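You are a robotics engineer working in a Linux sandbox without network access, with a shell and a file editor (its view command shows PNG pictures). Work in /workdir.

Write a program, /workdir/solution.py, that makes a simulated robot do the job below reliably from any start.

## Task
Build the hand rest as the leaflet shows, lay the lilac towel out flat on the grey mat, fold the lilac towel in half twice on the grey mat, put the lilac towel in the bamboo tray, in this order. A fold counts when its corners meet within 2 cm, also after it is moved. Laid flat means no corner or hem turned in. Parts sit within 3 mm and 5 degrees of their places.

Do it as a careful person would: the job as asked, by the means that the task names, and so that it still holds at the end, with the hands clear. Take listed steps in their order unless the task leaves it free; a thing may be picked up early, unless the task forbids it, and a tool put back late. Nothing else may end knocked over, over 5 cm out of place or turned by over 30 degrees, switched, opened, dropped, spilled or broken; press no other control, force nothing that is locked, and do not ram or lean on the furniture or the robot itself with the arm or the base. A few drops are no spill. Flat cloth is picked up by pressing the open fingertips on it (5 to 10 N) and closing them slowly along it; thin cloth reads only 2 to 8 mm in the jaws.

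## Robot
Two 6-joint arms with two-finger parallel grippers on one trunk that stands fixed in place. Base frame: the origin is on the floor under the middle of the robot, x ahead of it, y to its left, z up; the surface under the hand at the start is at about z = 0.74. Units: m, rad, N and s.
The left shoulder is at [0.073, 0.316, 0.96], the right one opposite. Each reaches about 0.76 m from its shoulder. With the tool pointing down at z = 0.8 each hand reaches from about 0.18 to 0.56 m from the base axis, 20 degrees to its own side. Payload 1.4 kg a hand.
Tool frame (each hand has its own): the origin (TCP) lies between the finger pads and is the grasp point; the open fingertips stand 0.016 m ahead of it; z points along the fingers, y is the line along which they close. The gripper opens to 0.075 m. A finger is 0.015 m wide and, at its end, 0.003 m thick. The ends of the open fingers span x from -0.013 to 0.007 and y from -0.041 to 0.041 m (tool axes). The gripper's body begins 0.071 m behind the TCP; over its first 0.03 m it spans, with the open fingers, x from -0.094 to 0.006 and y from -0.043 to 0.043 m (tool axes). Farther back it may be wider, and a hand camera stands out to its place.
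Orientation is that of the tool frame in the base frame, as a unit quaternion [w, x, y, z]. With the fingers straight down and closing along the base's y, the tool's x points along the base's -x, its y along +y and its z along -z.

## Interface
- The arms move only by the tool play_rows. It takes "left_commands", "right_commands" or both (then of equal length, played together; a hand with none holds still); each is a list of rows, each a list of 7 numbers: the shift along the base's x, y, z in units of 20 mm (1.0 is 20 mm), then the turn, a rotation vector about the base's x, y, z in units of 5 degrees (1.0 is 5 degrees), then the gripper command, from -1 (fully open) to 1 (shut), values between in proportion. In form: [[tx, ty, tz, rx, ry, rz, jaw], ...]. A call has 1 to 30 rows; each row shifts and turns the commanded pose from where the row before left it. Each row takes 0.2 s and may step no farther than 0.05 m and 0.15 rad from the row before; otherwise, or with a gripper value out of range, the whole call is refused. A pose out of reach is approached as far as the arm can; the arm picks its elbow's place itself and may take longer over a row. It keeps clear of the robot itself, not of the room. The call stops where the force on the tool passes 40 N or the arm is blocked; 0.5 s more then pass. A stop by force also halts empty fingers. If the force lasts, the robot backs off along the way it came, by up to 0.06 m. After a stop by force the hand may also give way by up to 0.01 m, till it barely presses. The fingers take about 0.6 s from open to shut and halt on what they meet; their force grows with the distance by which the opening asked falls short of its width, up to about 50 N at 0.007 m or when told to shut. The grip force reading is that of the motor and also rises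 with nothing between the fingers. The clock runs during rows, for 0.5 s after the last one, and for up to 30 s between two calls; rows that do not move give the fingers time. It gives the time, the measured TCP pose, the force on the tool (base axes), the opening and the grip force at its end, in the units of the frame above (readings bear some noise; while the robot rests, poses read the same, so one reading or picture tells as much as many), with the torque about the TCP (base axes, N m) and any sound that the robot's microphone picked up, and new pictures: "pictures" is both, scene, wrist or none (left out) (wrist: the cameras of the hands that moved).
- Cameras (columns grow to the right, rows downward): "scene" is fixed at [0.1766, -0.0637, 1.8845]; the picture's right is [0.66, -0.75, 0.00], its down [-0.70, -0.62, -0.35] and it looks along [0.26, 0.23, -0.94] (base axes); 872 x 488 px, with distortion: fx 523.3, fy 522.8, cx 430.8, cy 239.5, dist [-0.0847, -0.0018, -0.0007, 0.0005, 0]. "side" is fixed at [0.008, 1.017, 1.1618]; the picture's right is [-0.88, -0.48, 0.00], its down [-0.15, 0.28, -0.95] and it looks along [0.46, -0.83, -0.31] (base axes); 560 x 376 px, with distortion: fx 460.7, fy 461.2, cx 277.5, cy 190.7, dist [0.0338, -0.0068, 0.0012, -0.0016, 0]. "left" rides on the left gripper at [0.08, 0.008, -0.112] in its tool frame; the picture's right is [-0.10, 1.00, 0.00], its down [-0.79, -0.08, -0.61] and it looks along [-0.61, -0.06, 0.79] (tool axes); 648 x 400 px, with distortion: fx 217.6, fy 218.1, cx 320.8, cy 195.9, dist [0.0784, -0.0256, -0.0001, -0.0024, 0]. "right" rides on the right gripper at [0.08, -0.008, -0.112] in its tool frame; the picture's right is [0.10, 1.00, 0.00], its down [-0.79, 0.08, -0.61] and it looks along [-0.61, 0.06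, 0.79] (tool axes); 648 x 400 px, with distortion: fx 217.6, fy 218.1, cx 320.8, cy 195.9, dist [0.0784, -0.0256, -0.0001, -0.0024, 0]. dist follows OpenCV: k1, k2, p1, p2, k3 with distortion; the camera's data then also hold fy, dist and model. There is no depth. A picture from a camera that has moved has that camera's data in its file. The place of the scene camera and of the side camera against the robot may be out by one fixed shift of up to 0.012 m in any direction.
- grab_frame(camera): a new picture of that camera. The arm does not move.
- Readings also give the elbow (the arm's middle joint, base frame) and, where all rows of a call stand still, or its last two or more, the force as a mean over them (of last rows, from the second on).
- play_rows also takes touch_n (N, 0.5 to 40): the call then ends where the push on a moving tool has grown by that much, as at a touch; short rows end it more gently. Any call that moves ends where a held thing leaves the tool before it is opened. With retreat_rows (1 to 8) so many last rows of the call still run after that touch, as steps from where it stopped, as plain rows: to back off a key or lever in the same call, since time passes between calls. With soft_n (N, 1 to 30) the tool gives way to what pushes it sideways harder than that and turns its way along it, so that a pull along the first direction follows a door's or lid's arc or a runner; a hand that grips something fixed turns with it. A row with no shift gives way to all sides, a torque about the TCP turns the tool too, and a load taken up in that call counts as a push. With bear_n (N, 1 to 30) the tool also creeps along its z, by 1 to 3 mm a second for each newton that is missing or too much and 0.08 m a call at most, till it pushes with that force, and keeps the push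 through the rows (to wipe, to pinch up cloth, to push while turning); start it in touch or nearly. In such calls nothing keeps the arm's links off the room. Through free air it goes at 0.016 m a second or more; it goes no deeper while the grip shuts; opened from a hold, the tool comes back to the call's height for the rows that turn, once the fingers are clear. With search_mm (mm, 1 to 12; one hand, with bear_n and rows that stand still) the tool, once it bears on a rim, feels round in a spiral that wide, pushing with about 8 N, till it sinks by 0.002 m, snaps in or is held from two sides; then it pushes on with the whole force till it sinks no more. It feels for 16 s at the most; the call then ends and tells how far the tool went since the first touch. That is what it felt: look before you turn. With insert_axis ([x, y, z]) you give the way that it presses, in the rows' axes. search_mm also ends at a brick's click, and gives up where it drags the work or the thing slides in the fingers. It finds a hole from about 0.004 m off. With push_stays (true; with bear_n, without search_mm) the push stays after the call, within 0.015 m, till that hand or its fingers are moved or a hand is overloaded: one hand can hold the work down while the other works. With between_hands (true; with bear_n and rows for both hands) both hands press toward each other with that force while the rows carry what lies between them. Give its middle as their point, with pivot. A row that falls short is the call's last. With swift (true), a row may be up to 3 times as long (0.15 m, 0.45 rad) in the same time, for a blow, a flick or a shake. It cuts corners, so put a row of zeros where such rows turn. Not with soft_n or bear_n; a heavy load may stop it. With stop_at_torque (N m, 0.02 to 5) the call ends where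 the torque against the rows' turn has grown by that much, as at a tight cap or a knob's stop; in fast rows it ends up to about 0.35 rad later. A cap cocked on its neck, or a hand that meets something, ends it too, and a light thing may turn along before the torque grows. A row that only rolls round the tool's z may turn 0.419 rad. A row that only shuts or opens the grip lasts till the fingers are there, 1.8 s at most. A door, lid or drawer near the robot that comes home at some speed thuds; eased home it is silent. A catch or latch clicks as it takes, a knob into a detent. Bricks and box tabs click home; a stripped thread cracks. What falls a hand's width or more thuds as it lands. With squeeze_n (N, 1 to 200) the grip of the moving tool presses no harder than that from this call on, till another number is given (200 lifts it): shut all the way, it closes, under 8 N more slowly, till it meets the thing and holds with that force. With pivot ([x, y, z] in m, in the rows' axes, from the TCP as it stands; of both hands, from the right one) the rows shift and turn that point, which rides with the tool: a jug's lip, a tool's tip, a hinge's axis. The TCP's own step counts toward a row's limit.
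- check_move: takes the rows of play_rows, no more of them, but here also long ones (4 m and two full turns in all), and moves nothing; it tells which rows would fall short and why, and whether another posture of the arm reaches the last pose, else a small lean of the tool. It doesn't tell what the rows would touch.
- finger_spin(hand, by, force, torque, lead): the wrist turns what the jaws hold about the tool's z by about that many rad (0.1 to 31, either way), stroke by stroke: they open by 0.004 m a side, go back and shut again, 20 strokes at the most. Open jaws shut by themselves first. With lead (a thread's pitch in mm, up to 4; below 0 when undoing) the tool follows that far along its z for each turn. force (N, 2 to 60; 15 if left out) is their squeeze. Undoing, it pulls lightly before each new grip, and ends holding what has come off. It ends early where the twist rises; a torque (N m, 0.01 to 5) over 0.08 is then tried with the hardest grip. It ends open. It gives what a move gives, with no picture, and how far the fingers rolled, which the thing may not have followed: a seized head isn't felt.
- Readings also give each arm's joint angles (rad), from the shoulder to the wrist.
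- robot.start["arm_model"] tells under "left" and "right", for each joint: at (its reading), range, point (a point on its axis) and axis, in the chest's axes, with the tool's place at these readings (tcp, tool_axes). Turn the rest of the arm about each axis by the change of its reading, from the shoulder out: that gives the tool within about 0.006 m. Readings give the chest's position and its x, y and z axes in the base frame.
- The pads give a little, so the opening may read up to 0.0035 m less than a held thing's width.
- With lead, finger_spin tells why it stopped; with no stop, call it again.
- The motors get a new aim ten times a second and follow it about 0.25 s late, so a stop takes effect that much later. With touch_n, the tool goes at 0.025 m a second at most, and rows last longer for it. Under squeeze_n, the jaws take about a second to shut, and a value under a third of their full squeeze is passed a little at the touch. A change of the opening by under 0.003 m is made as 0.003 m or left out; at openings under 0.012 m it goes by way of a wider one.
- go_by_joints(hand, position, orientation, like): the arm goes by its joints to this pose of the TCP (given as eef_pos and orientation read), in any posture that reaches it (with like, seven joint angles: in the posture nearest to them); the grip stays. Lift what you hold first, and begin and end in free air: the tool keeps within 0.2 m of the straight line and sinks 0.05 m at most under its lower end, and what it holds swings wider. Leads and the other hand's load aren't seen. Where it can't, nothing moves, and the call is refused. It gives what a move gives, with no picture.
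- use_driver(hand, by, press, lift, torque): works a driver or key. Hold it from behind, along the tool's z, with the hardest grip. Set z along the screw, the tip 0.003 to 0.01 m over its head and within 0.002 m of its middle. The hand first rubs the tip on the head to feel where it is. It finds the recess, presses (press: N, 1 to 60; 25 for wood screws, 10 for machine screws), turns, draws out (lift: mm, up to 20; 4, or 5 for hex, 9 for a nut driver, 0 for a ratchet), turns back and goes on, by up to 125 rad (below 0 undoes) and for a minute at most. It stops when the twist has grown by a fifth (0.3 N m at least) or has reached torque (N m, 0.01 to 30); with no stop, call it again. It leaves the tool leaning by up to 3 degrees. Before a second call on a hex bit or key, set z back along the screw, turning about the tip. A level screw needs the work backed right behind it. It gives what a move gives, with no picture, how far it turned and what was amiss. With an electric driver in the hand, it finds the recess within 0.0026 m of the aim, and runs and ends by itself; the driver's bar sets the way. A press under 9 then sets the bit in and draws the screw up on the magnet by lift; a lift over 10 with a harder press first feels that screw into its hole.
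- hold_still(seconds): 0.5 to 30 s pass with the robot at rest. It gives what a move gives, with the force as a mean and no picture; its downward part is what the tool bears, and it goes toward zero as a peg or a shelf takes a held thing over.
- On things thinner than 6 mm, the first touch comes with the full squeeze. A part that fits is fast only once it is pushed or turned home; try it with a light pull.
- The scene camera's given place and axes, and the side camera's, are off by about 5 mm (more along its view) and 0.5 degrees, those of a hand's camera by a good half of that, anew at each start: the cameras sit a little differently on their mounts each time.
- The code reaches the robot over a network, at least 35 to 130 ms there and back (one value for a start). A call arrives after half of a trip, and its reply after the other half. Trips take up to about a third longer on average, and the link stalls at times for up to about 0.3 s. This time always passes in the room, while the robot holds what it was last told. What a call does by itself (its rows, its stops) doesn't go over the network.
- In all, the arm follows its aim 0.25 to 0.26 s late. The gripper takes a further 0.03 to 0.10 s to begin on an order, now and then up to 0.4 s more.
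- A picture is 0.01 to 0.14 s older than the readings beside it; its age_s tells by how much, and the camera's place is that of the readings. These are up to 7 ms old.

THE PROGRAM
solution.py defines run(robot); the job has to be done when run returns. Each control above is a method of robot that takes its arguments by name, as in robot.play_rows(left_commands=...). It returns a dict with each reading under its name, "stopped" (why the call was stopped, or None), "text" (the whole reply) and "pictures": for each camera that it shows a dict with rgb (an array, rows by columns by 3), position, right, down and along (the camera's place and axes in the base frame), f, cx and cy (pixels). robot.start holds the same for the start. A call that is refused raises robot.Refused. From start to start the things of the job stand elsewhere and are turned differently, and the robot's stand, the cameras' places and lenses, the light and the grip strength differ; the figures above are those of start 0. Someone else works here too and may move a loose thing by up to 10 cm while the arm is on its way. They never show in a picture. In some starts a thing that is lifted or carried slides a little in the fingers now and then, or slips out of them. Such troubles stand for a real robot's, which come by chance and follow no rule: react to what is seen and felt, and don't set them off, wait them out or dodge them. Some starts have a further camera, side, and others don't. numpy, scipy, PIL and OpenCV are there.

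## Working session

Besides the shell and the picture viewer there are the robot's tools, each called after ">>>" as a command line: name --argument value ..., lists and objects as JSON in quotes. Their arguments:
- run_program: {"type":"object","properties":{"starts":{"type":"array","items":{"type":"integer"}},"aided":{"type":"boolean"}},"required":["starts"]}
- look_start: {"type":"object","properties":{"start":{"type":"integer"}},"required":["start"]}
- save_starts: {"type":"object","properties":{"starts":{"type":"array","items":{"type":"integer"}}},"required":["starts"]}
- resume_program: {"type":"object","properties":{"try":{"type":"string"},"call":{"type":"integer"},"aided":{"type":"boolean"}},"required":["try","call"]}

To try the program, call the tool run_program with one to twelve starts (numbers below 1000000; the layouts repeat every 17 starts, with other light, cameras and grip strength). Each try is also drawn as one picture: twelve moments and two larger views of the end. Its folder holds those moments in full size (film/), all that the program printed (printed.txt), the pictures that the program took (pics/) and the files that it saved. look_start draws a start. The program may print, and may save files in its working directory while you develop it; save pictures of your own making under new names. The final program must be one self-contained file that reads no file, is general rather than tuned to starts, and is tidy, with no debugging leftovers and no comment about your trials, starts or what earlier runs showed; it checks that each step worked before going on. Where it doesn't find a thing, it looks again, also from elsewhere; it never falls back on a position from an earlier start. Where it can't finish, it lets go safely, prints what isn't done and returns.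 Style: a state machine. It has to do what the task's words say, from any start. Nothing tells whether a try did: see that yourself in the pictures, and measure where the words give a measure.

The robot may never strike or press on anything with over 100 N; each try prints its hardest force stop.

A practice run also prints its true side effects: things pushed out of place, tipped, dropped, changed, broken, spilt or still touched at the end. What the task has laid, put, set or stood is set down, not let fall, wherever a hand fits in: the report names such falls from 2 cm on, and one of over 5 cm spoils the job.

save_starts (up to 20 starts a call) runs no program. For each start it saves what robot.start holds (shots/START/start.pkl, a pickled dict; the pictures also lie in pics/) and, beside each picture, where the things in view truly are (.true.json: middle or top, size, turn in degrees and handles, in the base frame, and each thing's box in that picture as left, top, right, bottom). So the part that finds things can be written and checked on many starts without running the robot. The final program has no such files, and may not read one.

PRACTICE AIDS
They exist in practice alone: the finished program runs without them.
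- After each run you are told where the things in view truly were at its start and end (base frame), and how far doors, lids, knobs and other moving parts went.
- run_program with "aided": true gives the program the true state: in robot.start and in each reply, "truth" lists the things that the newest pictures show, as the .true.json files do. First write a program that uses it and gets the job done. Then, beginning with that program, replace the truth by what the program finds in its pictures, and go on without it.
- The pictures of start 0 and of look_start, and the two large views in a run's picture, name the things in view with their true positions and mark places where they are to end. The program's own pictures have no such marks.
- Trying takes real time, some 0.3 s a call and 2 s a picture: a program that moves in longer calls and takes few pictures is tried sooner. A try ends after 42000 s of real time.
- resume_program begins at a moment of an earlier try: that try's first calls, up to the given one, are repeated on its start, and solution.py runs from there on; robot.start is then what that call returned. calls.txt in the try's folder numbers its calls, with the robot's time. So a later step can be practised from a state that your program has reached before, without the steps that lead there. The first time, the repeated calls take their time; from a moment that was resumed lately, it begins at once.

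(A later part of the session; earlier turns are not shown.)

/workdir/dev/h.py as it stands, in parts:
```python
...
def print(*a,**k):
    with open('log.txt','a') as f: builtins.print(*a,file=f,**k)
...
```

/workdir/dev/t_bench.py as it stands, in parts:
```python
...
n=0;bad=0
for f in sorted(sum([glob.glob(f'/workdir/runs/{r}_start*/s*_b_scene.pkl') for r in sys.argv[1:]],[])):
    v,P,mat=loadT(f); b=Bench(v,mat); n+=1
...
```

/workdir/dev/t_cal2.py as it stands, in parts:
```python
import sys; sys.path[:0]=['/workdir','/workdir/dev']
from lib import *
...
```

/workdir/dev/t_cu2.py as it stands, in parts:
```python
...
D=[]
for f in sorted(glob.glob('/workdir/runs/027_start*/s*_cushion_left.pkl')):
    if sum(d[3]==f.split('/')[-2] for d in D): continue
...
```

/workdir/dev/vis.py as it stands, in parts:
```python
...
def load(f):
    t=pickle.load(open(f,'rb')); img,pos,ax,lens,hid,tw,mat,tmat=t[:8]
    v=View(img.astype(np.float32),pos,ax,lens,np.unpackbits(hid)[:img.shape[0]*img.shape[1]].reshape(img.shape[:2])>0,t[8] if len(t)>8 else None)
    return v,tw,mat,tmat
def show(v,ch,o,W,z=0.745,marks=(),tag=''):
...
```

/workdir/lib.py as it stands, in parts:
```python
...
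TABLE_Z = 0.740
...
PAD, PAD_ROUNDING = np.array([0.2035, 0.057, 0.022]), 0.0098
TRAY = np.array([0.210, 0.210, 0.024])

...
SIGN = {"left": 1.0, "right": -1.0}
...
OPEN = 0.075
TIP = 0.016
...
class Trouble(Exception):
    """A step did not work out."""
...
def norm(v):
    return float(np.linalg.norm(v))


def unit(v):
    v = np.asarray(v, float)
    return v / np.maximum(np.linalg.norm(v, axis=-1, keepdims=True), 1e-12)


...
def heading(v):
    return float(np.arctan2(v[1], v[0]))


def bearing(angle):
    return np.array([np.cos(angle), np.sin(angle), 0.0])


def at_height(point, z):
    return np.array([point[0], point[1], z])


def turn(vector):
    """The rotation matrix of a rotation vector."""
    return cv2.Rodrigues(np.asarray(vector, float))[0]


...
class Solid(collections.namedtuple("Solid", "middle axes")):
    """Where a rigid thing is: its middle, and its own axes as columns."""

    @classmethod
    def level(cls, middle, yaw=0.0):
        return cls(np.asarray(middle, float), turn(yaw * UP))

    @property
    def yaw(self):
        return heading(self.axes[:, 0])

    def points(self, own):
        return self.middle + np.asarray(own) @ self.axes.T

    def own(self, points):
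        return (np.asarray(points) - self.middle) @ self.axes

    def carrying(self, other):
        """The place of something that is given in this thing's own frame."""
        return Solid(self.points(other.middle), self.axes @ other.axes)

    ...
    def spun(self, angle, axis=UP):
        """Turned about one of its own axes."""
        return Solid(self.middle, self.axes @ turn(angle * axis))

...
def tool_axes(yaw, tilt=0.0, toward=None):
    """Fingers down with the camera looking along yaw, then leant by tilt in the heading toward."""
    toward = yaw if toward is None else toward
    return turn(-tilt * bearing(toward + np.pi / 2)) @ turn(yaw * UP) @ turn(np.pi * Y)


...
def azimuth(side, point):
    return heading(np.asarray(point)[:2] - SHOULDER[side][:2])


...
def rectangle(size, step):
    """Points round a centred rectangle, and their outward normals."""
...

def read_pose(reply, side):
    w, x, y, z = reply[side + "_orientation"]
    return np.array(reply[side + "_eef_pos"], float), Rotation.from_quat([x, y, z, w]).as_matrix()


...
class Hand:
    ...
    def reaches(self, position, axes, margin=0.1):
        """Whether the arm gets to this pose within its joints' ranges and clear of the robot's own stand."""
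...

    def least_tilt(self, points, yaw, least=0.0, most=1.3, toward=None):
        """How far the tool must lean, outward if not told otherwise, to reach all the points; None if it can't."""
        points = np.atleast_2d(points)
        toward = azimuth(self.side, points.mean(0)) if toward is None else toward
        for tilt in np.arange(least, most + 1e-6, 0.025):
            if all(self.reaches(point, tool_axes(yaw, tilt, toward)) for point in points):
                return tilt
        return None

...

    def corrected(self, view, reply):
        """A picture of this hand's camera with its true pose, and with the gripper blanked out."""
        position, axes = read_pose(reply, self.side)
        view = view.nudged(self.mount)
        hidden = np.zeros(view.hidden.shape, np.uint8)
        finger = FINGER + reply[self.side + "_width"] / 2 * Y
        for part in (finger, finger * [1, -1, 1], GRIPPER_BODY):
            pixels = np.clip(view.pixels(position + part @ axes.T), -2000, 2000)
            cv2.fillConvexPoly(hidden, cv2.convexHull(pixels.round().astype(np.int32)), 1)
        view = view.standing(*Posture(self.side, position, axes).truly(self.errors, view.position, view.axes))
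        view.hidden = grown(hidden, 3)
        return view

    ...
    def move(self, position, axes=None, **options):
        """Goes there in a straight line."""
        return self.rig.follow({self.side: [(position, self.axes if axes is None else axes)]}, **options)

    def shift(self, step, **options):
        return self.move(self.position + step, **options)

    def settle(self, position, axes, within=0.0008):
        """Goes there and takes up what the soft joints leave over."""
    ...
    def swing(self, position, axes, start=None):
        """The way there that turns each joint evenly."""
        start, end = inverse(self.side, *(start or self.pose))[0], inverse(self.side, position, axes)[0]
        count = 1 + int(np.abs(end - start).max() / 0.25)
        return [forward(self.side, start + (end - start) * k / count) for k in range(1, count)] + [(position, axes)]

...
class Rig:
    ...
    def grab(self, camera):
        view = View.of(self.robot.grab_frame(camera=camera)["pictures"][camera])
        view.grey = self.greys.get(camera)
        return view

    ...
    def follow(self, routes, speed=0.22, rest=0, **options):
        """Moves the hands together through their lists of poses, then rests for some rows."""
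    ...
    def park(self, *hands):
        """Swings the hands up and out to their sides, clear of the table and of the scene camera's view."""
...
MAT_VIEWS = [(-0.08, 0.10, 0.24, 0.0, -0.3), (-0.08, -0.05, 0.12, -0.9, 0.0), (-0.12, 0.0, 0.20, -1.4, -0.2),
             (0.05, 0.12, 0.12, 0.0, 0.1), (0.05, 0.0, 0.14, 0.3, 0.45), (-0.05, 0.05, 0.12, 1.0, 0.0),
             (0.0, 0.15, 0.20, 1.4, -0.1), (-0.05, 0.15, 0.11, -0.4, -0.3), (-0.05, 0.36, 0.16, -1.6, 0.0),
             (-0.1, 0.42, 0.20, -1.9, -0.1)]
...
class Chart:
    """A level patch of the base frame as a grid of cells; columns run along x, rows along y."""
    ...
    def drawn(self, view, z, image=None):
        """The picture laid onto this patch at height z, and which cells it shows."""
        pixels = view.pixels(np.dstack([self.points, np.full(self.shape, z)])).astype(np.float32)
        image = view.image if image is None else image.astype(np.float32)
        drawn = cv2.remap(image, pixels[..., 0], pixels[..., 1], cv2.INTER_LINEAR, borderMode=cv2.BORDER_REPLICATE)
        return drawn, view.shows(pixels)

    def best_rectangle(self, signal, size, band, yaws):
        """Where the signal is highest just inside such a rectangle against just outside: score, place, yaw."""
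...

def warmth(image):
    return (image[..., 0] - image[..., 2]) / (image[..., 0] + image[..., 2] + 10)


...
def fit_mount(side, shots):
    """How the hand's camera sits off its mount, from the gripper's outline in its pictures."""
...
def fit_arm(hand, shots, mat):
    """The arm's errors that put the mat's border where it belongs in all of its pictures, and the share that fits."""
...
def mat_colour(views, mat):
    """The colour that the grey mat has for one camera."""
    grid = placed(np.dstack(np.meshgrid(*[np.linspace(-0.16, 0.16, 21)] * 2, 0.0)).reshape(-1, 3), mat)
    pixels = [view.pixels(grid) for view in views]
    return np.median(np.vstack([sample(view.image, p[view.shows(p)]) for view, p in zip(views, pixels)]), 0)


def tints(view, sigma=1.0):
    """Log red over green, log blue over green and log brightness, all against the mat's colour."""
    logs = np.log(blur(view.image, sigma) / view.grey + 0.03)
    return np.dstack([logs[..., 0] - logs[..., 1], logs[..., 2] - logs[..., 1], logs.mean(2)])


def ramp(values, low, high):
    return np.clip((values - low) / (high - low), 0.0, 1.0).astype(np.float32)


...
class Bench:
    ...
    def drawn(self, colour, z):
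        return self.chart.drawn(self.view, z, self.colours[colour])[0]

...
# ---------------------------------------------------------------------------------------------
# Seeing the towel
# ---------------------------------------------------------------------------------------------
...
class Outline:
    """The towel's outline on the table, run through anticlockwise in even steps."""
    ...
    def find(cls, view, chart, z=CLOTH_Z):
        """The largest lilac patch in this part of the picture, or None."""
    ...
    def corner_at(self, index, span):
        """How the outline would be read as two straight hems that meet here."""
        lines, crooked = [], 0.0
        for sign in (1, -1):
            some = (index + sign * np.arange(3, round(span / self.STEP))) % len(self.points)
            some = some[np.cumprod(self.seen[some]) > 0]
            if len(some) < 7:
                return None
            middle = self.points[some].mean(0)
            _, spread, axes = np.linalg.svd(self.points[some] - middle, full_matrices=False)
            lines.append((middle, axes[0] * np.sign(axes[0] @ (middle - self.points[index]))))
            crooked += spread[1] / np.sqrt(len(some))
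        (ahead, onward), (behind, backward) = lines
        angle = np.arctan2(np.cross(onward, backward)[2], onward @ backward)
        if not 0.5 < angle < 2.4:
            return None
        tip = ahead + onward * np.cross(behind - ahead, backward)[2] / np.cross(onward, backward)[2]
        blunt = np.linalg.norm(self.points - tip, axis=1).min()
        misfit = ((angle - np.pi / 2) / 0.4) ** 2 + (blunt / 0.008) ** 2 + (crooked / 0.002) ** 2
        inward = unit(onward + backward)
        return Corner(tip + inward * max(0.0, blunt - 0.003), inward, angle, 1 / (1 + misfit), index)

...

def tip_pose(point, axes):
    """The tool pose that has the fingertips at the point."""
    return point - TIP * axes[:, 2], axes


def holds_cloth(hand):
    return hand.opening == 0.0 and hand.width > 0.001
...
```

View /workdir/my/a.png

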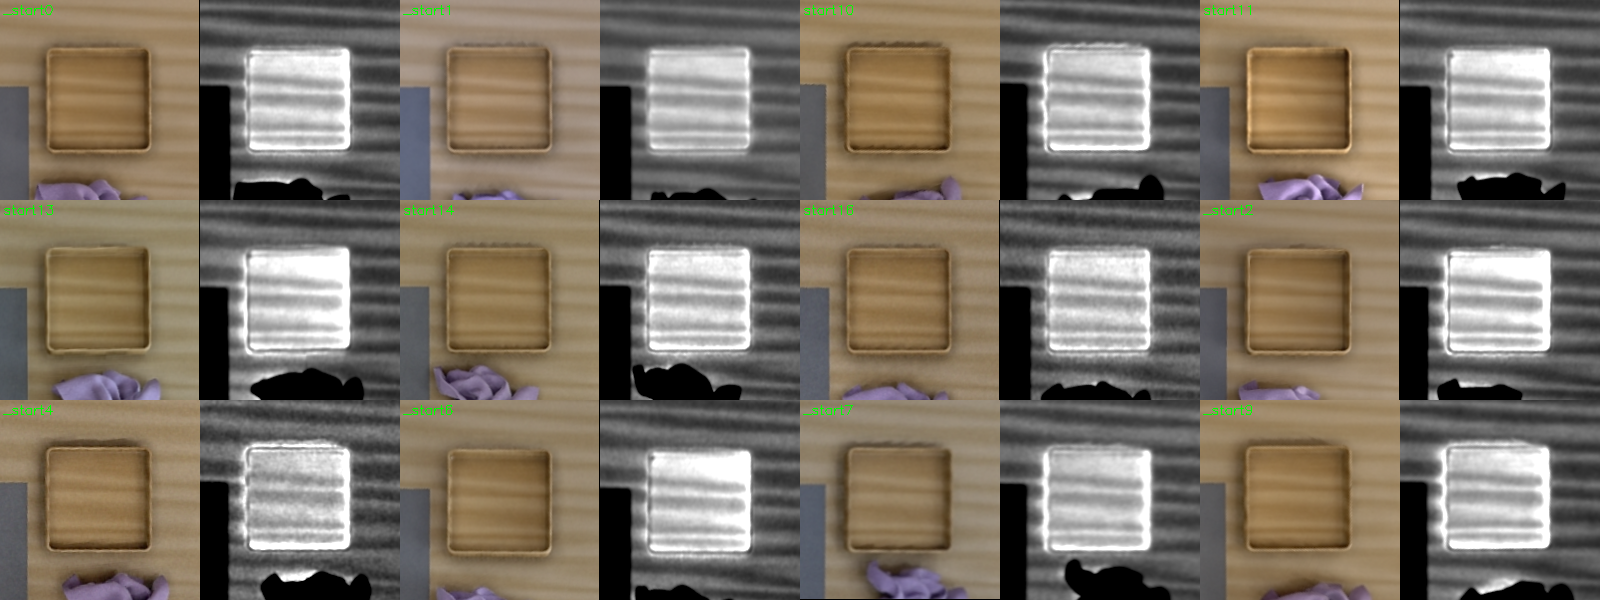

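```bash
cd /workdir; cp -r src src_ctx5a; python3 - <<'E'
p='src/30_rig.py'; s=open(p).read()
a=s.index("    def least_tilt("); b=s.index("    def corrected(")
s=s[:a]+'''    def leant(self, tips, axes, tilt):
        """The tool pose with the fingertips at a point, leant outward from these axes."""
        return tip_pose(tips, turn(-tilt * bearing(azimuth(self.side, tips) + np.pi / 2)) @ axes)

    def least_tilt(self, tips, axes):
        """How far the tool must lean outward from these axes for the fingertips to reach the point."""
        return next((tilt for tilt in np.arange(0, 1.3, 0.025) if self.reaches(*self.leant(tips, axes, tilt))), np.inf)

    def route(self, points, orientations):
        """Poses with the fingertips at the points, each leant outward as far as it and its neighbours need."""
        tilts = [self.least_tilt(*step) for step in zip(points, orientations)]
        if np.inf in tilts:
            raise Trouble("the way is out of the %s hand's reach" % self.side)
        return [self.leant(*step) for step in zip(points, orientations, ndimage.maximum_filter1d(tilts, 3))]

'''+s[b:]
s=s.replace('''def read_pose(''','''def tip_pose(point, axes):
    """The tool pose that has the fingertips at the point."""
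    return Solid(point - TIP * axes[:, 2], axes)


def read_pose(''')
s=s.replace('''    @property
    def force(self):
        reply = self.rig.reply
        return np.array(reply.get(self.side + "_mean force", reply[self.side + "_force"]), float)

''','''    @property
    def holds(self):
        return self.opening == 0.0 and self.width > 0.001

''')
s=s.replace('''    def shift(self, step, **options):
        return self.move(self.position + step, **options)

''','')
open(p,'w').write(s)

p='src/40_calib.py'; s=open(p).read()
s=s.replace('''def warmth(image):''','''def warmth(image):''')
s+='''

def calibrate(hand, mat):
    """Looks at the mat from many postures, and learns how the arm and its camera truly stand."""
    rig, sign, shots = hand.rig, SIGN[hand.side], []
    hand.opening = OPEN
    for dx, dy, dz, yaw, tilt in MAT_VIEWS:
        tips = mat[:3] + [dx, sign * dy, dz - TIP]
        axes = tool_axes(azimuth(hand.side, tips) + sign * yaw, tilt, azimuth(hand.side, tips))
        if tilt + hand.least_tilt(tips, axes) < 0.8:
            rig.follow({hand.side: hand.swing(*hand.route([tips], [axes])[0])})
            shots.append((rig.grab(hand.side), rig.reply))
    rig.park(hand)
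    hand.mount, mount_share = fit_mount(hand.side, shots)
    hand.errors, arm_share = fit_arm(hand, shots, mat)
    rig.greys[hand.side] = mat_colour([hand.corrected(*shot) for shot in shots], mat)
    LOG("cal", hand.side, len(shots), mount_share, arm_share)
    return min(mount_share, arm_share) > 0.7
'''
open(p,'w').write(s)

p='src/50_towel_sight.py'; s=open(p).read()
s=s.replace("# Seeing the towel","# Seeing the towel and the tray")
s+='''
    def frame(self):
        """The four-sided figure that fits the outline: near right, far right, far left and near left corner."""
        box = cv2.boxPoints(cv2.minAreaRect(self.points[:, :2].astype(np.float32)))
        box = np.array(sorted((at_height(point, self.middle[2]) for point in box),
                              key=lambda point: heading(point - at_height(box.mean(0), 0))))
        sides = []
        for start, end in zip(box, np.roll(box, -1, 0)):
            local = Solid.level((start + end) / 2, heading(end - start))
            along, inward, _ = local.own(self.points).T
            near = (np.abs(along) < 0.4 * norm(end - start)) & (inward < 0.03)
            slope, offset = np.polyfit(along[near], inward[near], 1) if near.sum() > 15 else (0.0, 0.0)
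            sides.append((local.points(offset * Y), local.axes @ unit([1.0, slope, 0.0])))
        return np.array([crossing(*sides[k - 1], *sides[k]) for k in range(4)])

    def is_rectangle(self, depth, width, within):
        """Whether the towel lies as a rectangle of this size, squarely before the robot."""
        frame = self.frame()
        sides = np.linalg.norm(frame - np.roll(frame, -1, 0), axis=1)
        strays = [abs(cv2.pointPolygonTest(frame[:, :2].astype(np.float32), point[:2].tolist(), True))
                  for point in self.points]
        LOG("rectangle", sides, np.max(strays), heading(frame[1] - frame[0]))
        return (np.all(np.abs(sides - [depth, width] * 2) < within) and max(strays) < within
                and abs(heading(frame[1] + frame[2] - frame[0] - frame[3])) < 0.25)

    def frame_corners(self):
        """For each corner of the frame, the corner of the cloth that lies there, or None."""
        corners = self.corners()
        return [max((corner for corner in corners if norm(corner.tip - point) < 0.015),
                    key=lambda corner: corner.score, default=None) for point in self.frame()]

    def beyond(self, solid, size):
        """How far the outline stands out over a level rectangle."""
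        return float((np.abs(solid.own(self.points)[:, :2]) - np.array(size[:2]) / 2).max())


def find_tray(view, mat):
    """The bamboo tray, which is yellower than the table round it; None if it doesn't show."""
    chart = Chart(mat[:2] + [-0.22, -0.65], mat[:2] + [0.42, 0.2], 0.003)
    red, blue, _ = np.moveaxis(chart.drawn(view, TABLE_Z + TRAY[2] - 0.004, tints(view))[0], 2, 0)
    wood = (blue < -0.15) & (red < 0.36)
    yellower = ramp(np.median(blue[wood]) - blue, 0.02, 0.09) * wood if wood.any() else 0 * blue
    score, middle, yaw = chart.best_rectangle(yellower, TRAY, 0.018, np.radians(np.arange(-44, 46, 2)))
    LOG("tray", score, middle, yaw)
    return Solid.level(at_height(middle, TABLE_Z + TRAY[2] / 2), yaw) if score > 0.4 else None


def rim_of(tray):
    """The tray's four walls as boxes."""
    walls = [tray.spun(k * np.pi / 2) for k in range(4)]
    return [(Solid(wall.points((TRAY[0] - TRAY_WALL) / 2 * X), wall.axes), np.r_[TRAY_WALL, TRAY[1:]]) for wall in walls]
'''
s=s.replace("        tip = ahead + onward * np.cross(behind - ahead, backward)[2] / np.cross(onward, backward)[2]\n","        tip = crossing(ahead, onward, behind, backward)\n")
open(p,'w').write(s)
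p='src/10_geom.py'; s=open(p).read()
s=s.replace('''def turn(vector):''','''def crossing(start, direction, other_start, other_direction):
    """Where two level lines meet."""
    return start + direction * np.cross(other_start - start, other_direction)[2] / np.cross(direction, other_direction)[2]


def turn(vector):''')
open(p,'w').write(s)
p='src/00_head.py'; s=open(p).read()
s=s.replace("TRAY = np.array([0.210, 0.210, 0.024])","TRAY, TRAY_WALL, TRAY_Z = np.array([0.210, 0.210, 0.024]), 0.005, 0.745")
open(p,'w').write(s)
E
./build.sh; cat > /tmp/z.py <<'E'
import sys; sys.path.insert(0,'/workdir/dev')
from vis import *
import lib; lib.LOG=lambda *a:print(*[np.round(x,3) if not isinstance(x,str) else x for x in a],end=' ')
for f in [sorted(glob.glob(d+'/s*_b_scene.pkl'))[0] for d in sorted(glob.glob('/workdir/runs/027_start*'))]+glob.glob('/workdir/runs/03[0-2]*/s07*.pkl'):
    v,tw,mat,tmat=load(f); t=find_tray(v,mat); print(((t.middle-mat[:3]-[0.165,-0.33,0])[:2]*1000).round())
for f in glob.glob('/workdir/runs/009_start7/s07*.pkl')+glob.glob('/workdir/runs/01[2-9]_start7/s*_f[12]_scene.pkl'):
    v,tw,mat,tmat=load(f)
    if v.grey is None: v.grey=mat_colour([v],mat)
    o=Outline.find(v,Chart(mat[:2]+[-0.3,-0.5],mat[:2]+[0.3,0.25],0.002)); print(f[14:],end=' '); o.is_rectangle(1,1,1); print([c and round(c.score,2) for c in o.frame_corners()])
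E
python3 /tmp/z.py
```

```text
1802 solution.py
tray 0.544 [ 0.57  -0.218] 0.0 [-4. 13.]
tray 0.728 [ 0.666 -0.274] 0.0 [-4.  1.]
tray 0.503 [ 0.6   -0.367] 0.0 [ 8. -2.]
tray 0.517 [ 0.619 -0.321] 0.0 [-1. 13.]
tray 0.514 [ 0.633 -0.352] 0.0 [ 2. 22.]
tray 0.493 [ 0.633 -0.366] 0.0 [5. 1.]
tray 0.585 [ 0.614 -0.158] 0.0 [-4.  1.]
tray 0.559 [ 0.679 -0.362] 0.0 [-4. 19.]
tray 0.605 [ 0.568 -0.323] 0.0 [14. 16.]
tray 0.495 [ 0.633 -0.263] 0.0 [-4. 19.]
tray 0.546 [ 0.637 -0.312] 0.0 [ 2. 19.]
tray 0.564 [ 0.59  -0.324] 0.0 [17. 22.]
tray 0.504 [ 0.643 -0.309] 0.0 [ 8. 22.]
tray 0.356 [ 0.634 -0.312] 0.0 Traceback (most recent call last):
  File "/tmp/z.py", line 5, in <module>
    v,tw,mat,tmat=load(f); t=find_tray(v,mat); print(((t.middle-mat[:3]-[0.165,-0.33,0])[:2]*1000).round())
                                                       ^^^^^^^^
AttributeError: 'NoneType' object has no attribute 'middle'
```

```bash
cd /workdir && wc -l src/*.py dev/*.py && cat build.sh && cat src/00_head.py src/10_geom.py
```

```text
    46 src/00_head.py
   157 src/10_geom.py
   137 src/20_camera.py
   257 src/30_rig.py
   174 src/40_calib.py
   260 src/45_parts_sight.py
   128 src/50_towel_sight.py
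   168 src/55_transfer.py
   263 src/57_assembly.py
   194 src/60_towel.py
    16 dev/a1.py
    11 dev/a2.py
    17 dev/a3.py
    18 dev/b1.py
    28 dev/cal_data.py
    24 dev/cam0.py
    19 dev/crop.py
    28 dev/e1.py
     3 dev/e2.py
    10 dev/e3.py
    22 dev/e4.py
     4 dev/e5.py
    29 dev/e6.py
    64 dev/fit0.py
    34 dev/fit1.py
    58 dev/grip_fit.py
    76 dev/h.py
    33 dev/k0.py
    47 dev/m0.py
    23 dev/mkcal.py
    19 dev/mkset.py
    23 dev/mkval.py
    12 dev/p.py
    12 dev/s_a.py
    16 dev/s_c.py
    11 dev/sheet.py
    20 dev/t.py
    13 dev/t_b.py
    19 dev/t_bench.py
    21 dev/t_cal.py
    14 dev/t_cal2.py
    28 dev/t_cal3.py
    24 dev/t_cal4.py
    15 dev/t_col.py
     9 dev/t_cu.py
    19 dev/t_cu2.py
    20 dev/t_dim.py
    25 dev/t_dim2.py
    16 dev/t_ff.py
    10 dev/t_hp.py
     9 dev/t_o.py
    18 dev/t_p1.py
    12 dev/t_plan.py
    15 dev/t_tw.py
    20 dev/truth.py
    33 dev/vis.py
    10 dev/zoom.py
  2811 total
#!/bin/bash
cd /workdir
python3 - "$@" <<'PY'
import sys,glob
parts=[open(f).read().strip('\n') for f in sorted(glob.glob('src/*.py'))]
open('lib.py','w').write('\n\n\n'.join(parts)+'\n')
parts+=[open(f).read().strip('\n') for f in sys.argv[1:]]
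open('solution.py','w').write('\n\n\n'.join(parts)+'\n')
PY
python3 -m py_compile solution.py && wc -l solution.py
"""Builds the hand rest, spreads the towel on the mat, folds it twice and lays it in the tray."""

import collections
import contextlib
import functools
import itertools

import cv2
import numpy as np
from scipy import ndimage
from scipy.spatial.transform import Rotation

# Sizes of the things (m).
TABLE_Z = 0.740
MAT_Z = 0.741
MAT_SIZE = (0.400, 0.380)
TOWEL = 0.292
CLOTH_Z = 0.745
FOOT = np.array([0.190, 0.070, 0.018])
HOLES = np.array([[-0.07, 0.0, 0.009], [0.0, 0.0, 0.009], [0.07, 0.0, 0.009]])
HOLE_RADIUS, HOLE_DEPTH = 0.0115, 0.0105
POST = np.array([0.022, 0.022, 0.065])
POST_RADIUS, POST_LENGTH, POST_BEVEL = 0.0102, 0.065, 0.0003
CUSHION, SOCKET_DEPTH = np.array([0.204, 0.056, 0.040]), 0.011
PAD, PAD_ROUNDING = np.array([0.2035, 0.057, 0.022]), 0.0098
TRAY, TRAY_WALL, TRAY_Z = np.array([0.210, 0.210, 0.024]), 0.005, 0.745

# The robot (m, rad).
SIDES = ("left", "right")
SIGN = {"left": 1.0, "right": -1.0}
SHOULDER = {side: np.array([0.06, 0.3 * SIGN[side], 0.96]) for side in SIDES}
SHOULDER_OFFSET, UPPER_ARM, FOREARM, FOREARM_BEND, WRIST = 0.02, 0.264, 0.2523, 0.2402, 0.0741
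WRIST_TO_TCP = np.array([0.0442, 0.0, 0.1662])
JOINT_LOW = np.array([-2.5, -1.53, 0.04, -1.535, -1.53, -2.055])
JOINT_HIGH = np.array([2.5, 2.05, 3.05, 1.535, 1.53, 2.055])
STAND = np.array([0.158, 0.46, 0.80])
PARK = np.array([0.13, 0.58, 0.98])
TRAVEL_Z = 0.90
OPEN = 0.075
TIP = 0.016
X, Y, UP = np.eye(3)
BOX_CORNERS = np.array(list(itertools.product((-0.5, 0.5), repeat=3)))


class Trouble(Exception):
    """A step did not work out."""
# ---------------------------------------------------------------------------------------------
# Geometry and kinematics
# ---------------------------------------------------------------------------------------------

def norm(v):
    return float(np.linalg.norm(v))


def unit(v):
    v = np.asarray(v, float)
    return v / np.maximum(np.linalg.norm(v, axis=-1, keepdims=True), 1e-12)


def wrap(angle, period=2 * np.pi):
    return (angle + period / 2) % period - period / 2


def heading(v):
    return float(np.arctan2(v[1], v[0]))


def bearing(angle):
    return np.array([np.cos(angle), np.sin(angle), 0.0])


def at_height(point, z):
    return np.array([point[0], point[1], z])


def crossing(start, direction, other_start, other_direction):
    """Where two level lines meet."""
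    return start + direction * np.cross(other_start - start, other_direction)[2] / np.cross(direction, other_direction)[2]


def turn(vector):
    """The rotation matrix of a rotation vector."""
    return cv2.Rodrigues(np.asarray(vector, float))[0]


def turn_between(start, end):
    """The rotation vector, in base axes, that takes one orientation to another."""
    return Rotation.from_matrix(end @ start.T).as_rotvec()


class Solid(collections.namedtuple("Solid", "middle axes")):
    """Where a rigid thing is: its middle, and its own axes as columns."""

    @classmethod
    def level(cls, middle, yaw=0.0):
        return cls(np.asarray(middle, float), turn(yaw * UP))

    @property
    def yaw(self):
        return heading(self.axes[:, 0])

    def points(self, own):
        return self.middle + np.asarray(own) @ self.axes.T

    def own(self, points):
        return (np.asarray(points) - self.middle) @ self.axes

    def carrying(self, other):
        """The place of something that is given in this thing's own frame."""
        return Solid(self.points(other.middle), self.axes @ other.axes)

    def relative(self, other):
        """The place of something in this thing's own frame."""
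        return Solid(self.own(other.middle), self.axes.T @ other.axes)

    def nudged(self, change):
        return Solid(self.middle + change[:3], turn(change[3:6]) @ self.axes)

    def raised(self, height):
        return Solid(self.middle + height * UP, self.axes)

    def spun(self, angle, axis=UP):
        """Turned about one of its own axes."""
        return Solid(self.middle, self.axes @ turn(angle * axis))

    def toward(self, other, share):
        return self.nudged(share * np.r_[other.middle - self.middle, turn_between(self.axes, other.axes)])


def tool_axes(yaw, tilt=0.0, toward=None):
    """Fingers down with the camera looking along yaw, then leant by tilt in the heading toward."""
    toward = yaw if toward is None else toward
    return turn(-tilt * bearing(toward + np.pi / 2)) @ turn(yaw * UP) @ turn(np.pi * Y)


def tool_yaw(axes):
    return wrap(heading(axes[:, 1]) - np.pi / 2)


def arm_frames(side, q):
    """A point on each joint's axis, the axes, and the tool's orientation."""
    base = turn(q[0] * UP)
    shoulder = SHOULDER[side] + SHOULDER_OFFSET * base[:, 0]
    elbow = shoulder + UPPER_ARM * base @ turn(q[1] * Y)[:, 2]
    pitch = elbow + FOREARM * base @ turn((q[1] + q[2] - FOREARM_BEND) * Y)[:, 2]
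    hand = base @ turn((q[1] + q[2] + q[3]) * Y)
    wrist = pitch + WRIST * hand[:, 2]
    axes = hand @ turn(q[4] * X) @ turn(q[5] * UP)
    points = np.array([SHOULDER[side], shoulder, elbow, pitch, wrist, wrist])
    return points, np.array([UP, base[:, 1], base[:, 1], base[:, 1], hand[:, 0], axes[:, 2]]), axes


def forward(side, q):
    points, _, axes = arm_frames(side, q)
    return points[5] + axes @ WRIST_TO_TCP, axes


def inverse(side, position, axes):
    """The joint angles for a tool pose, and the span from the shoulder to the wrist."""
    wrist = position - axes @ WRIST_TO_TCP - SHOULDER[side]
    base = heading(wrist)
    back = turn(-base * UP)
    wrist, local = back @ wrist, back @ axes
    swing = -np.arcsin(np.clip(local[1, 2], -1, 1))
    pitch = np.arctan2(local[0, 2], local[2, 2]) % (2 * np.pi)
    rest = (turn(pitch * Y) @ turn(swing * X)).T @ local
    out = wrist[0] - WRIST * np.sin(pitch) - SHOULDER_OFFSET
    high = wrist[2] - WRIST * np.cos(pitch)
    span = np.hypot(out, high)
    bend = np.arccos(np.clip((span ** 2 - UPPER_ARM ** 2 - FOREARM ** 2) / (2 * UPPER_ARM * FOREARM), -1, 1))
    lift = np.arctan2(out, high) - np.arctan2(FOREARM * np.sin(bend), UPPER_ARM + FOREARM * np.cos(bend))
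    elbow = bend + FOREARM_BEND
    return np.array([base, lift, elbow, pitch - lift - elbow, swing, heading(rest[:, 0])]), span


def azimuth(side, point):
    return heading(np.asarray(point)[:2] - SHOULDER[side][:2])


def gravity_torques(side, q):
    """Roughly what the arm's own weight loads each joint with (N m)."""
    points, axes, tool = arm_frames(side, q)
    masses = np.array([0.0, 1.2, 1.0, 0.45, 0.4, 0.7])
    centres = (points + np.roll(points, -1, 0)) / 2
    centres[5] = points[5] + 0.07 * tool[:, 2]
    moments = [(masses[j:, None] * (centres[j:] - points[j])).sum(0) for j in range(6)]
    return (np.cross(moments, -9.81 * UP) * axes).sum(1)


def rectangle(size, step):
    """Points round a centred rectangle, and their outward normals."""
    points, normals = [], []
    for axis, sign in itertools.product((0, 1), (1, -1)):
        normal, along, length = sign * np.eye(3)[axis], np.eye(3)[1 - axis], size[1 - axis]
        count = max(2, round(length / step))
        points.append(normal * size[axis] / 2 + along * length * ((np.arange(count)[:, None] + 0.5) / count - 0.5))
        normals.append(np.tile(normal, (count, 1)))
    return np.vstack(points), np.vstack(normals)


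def placed(points, pose):
    """Points of a thing's own frame in the base frame; pose is x, y, z and yaw."""
    return np.asarray(points) @ turn(pose[3] * UP).T + pose[:3]
```

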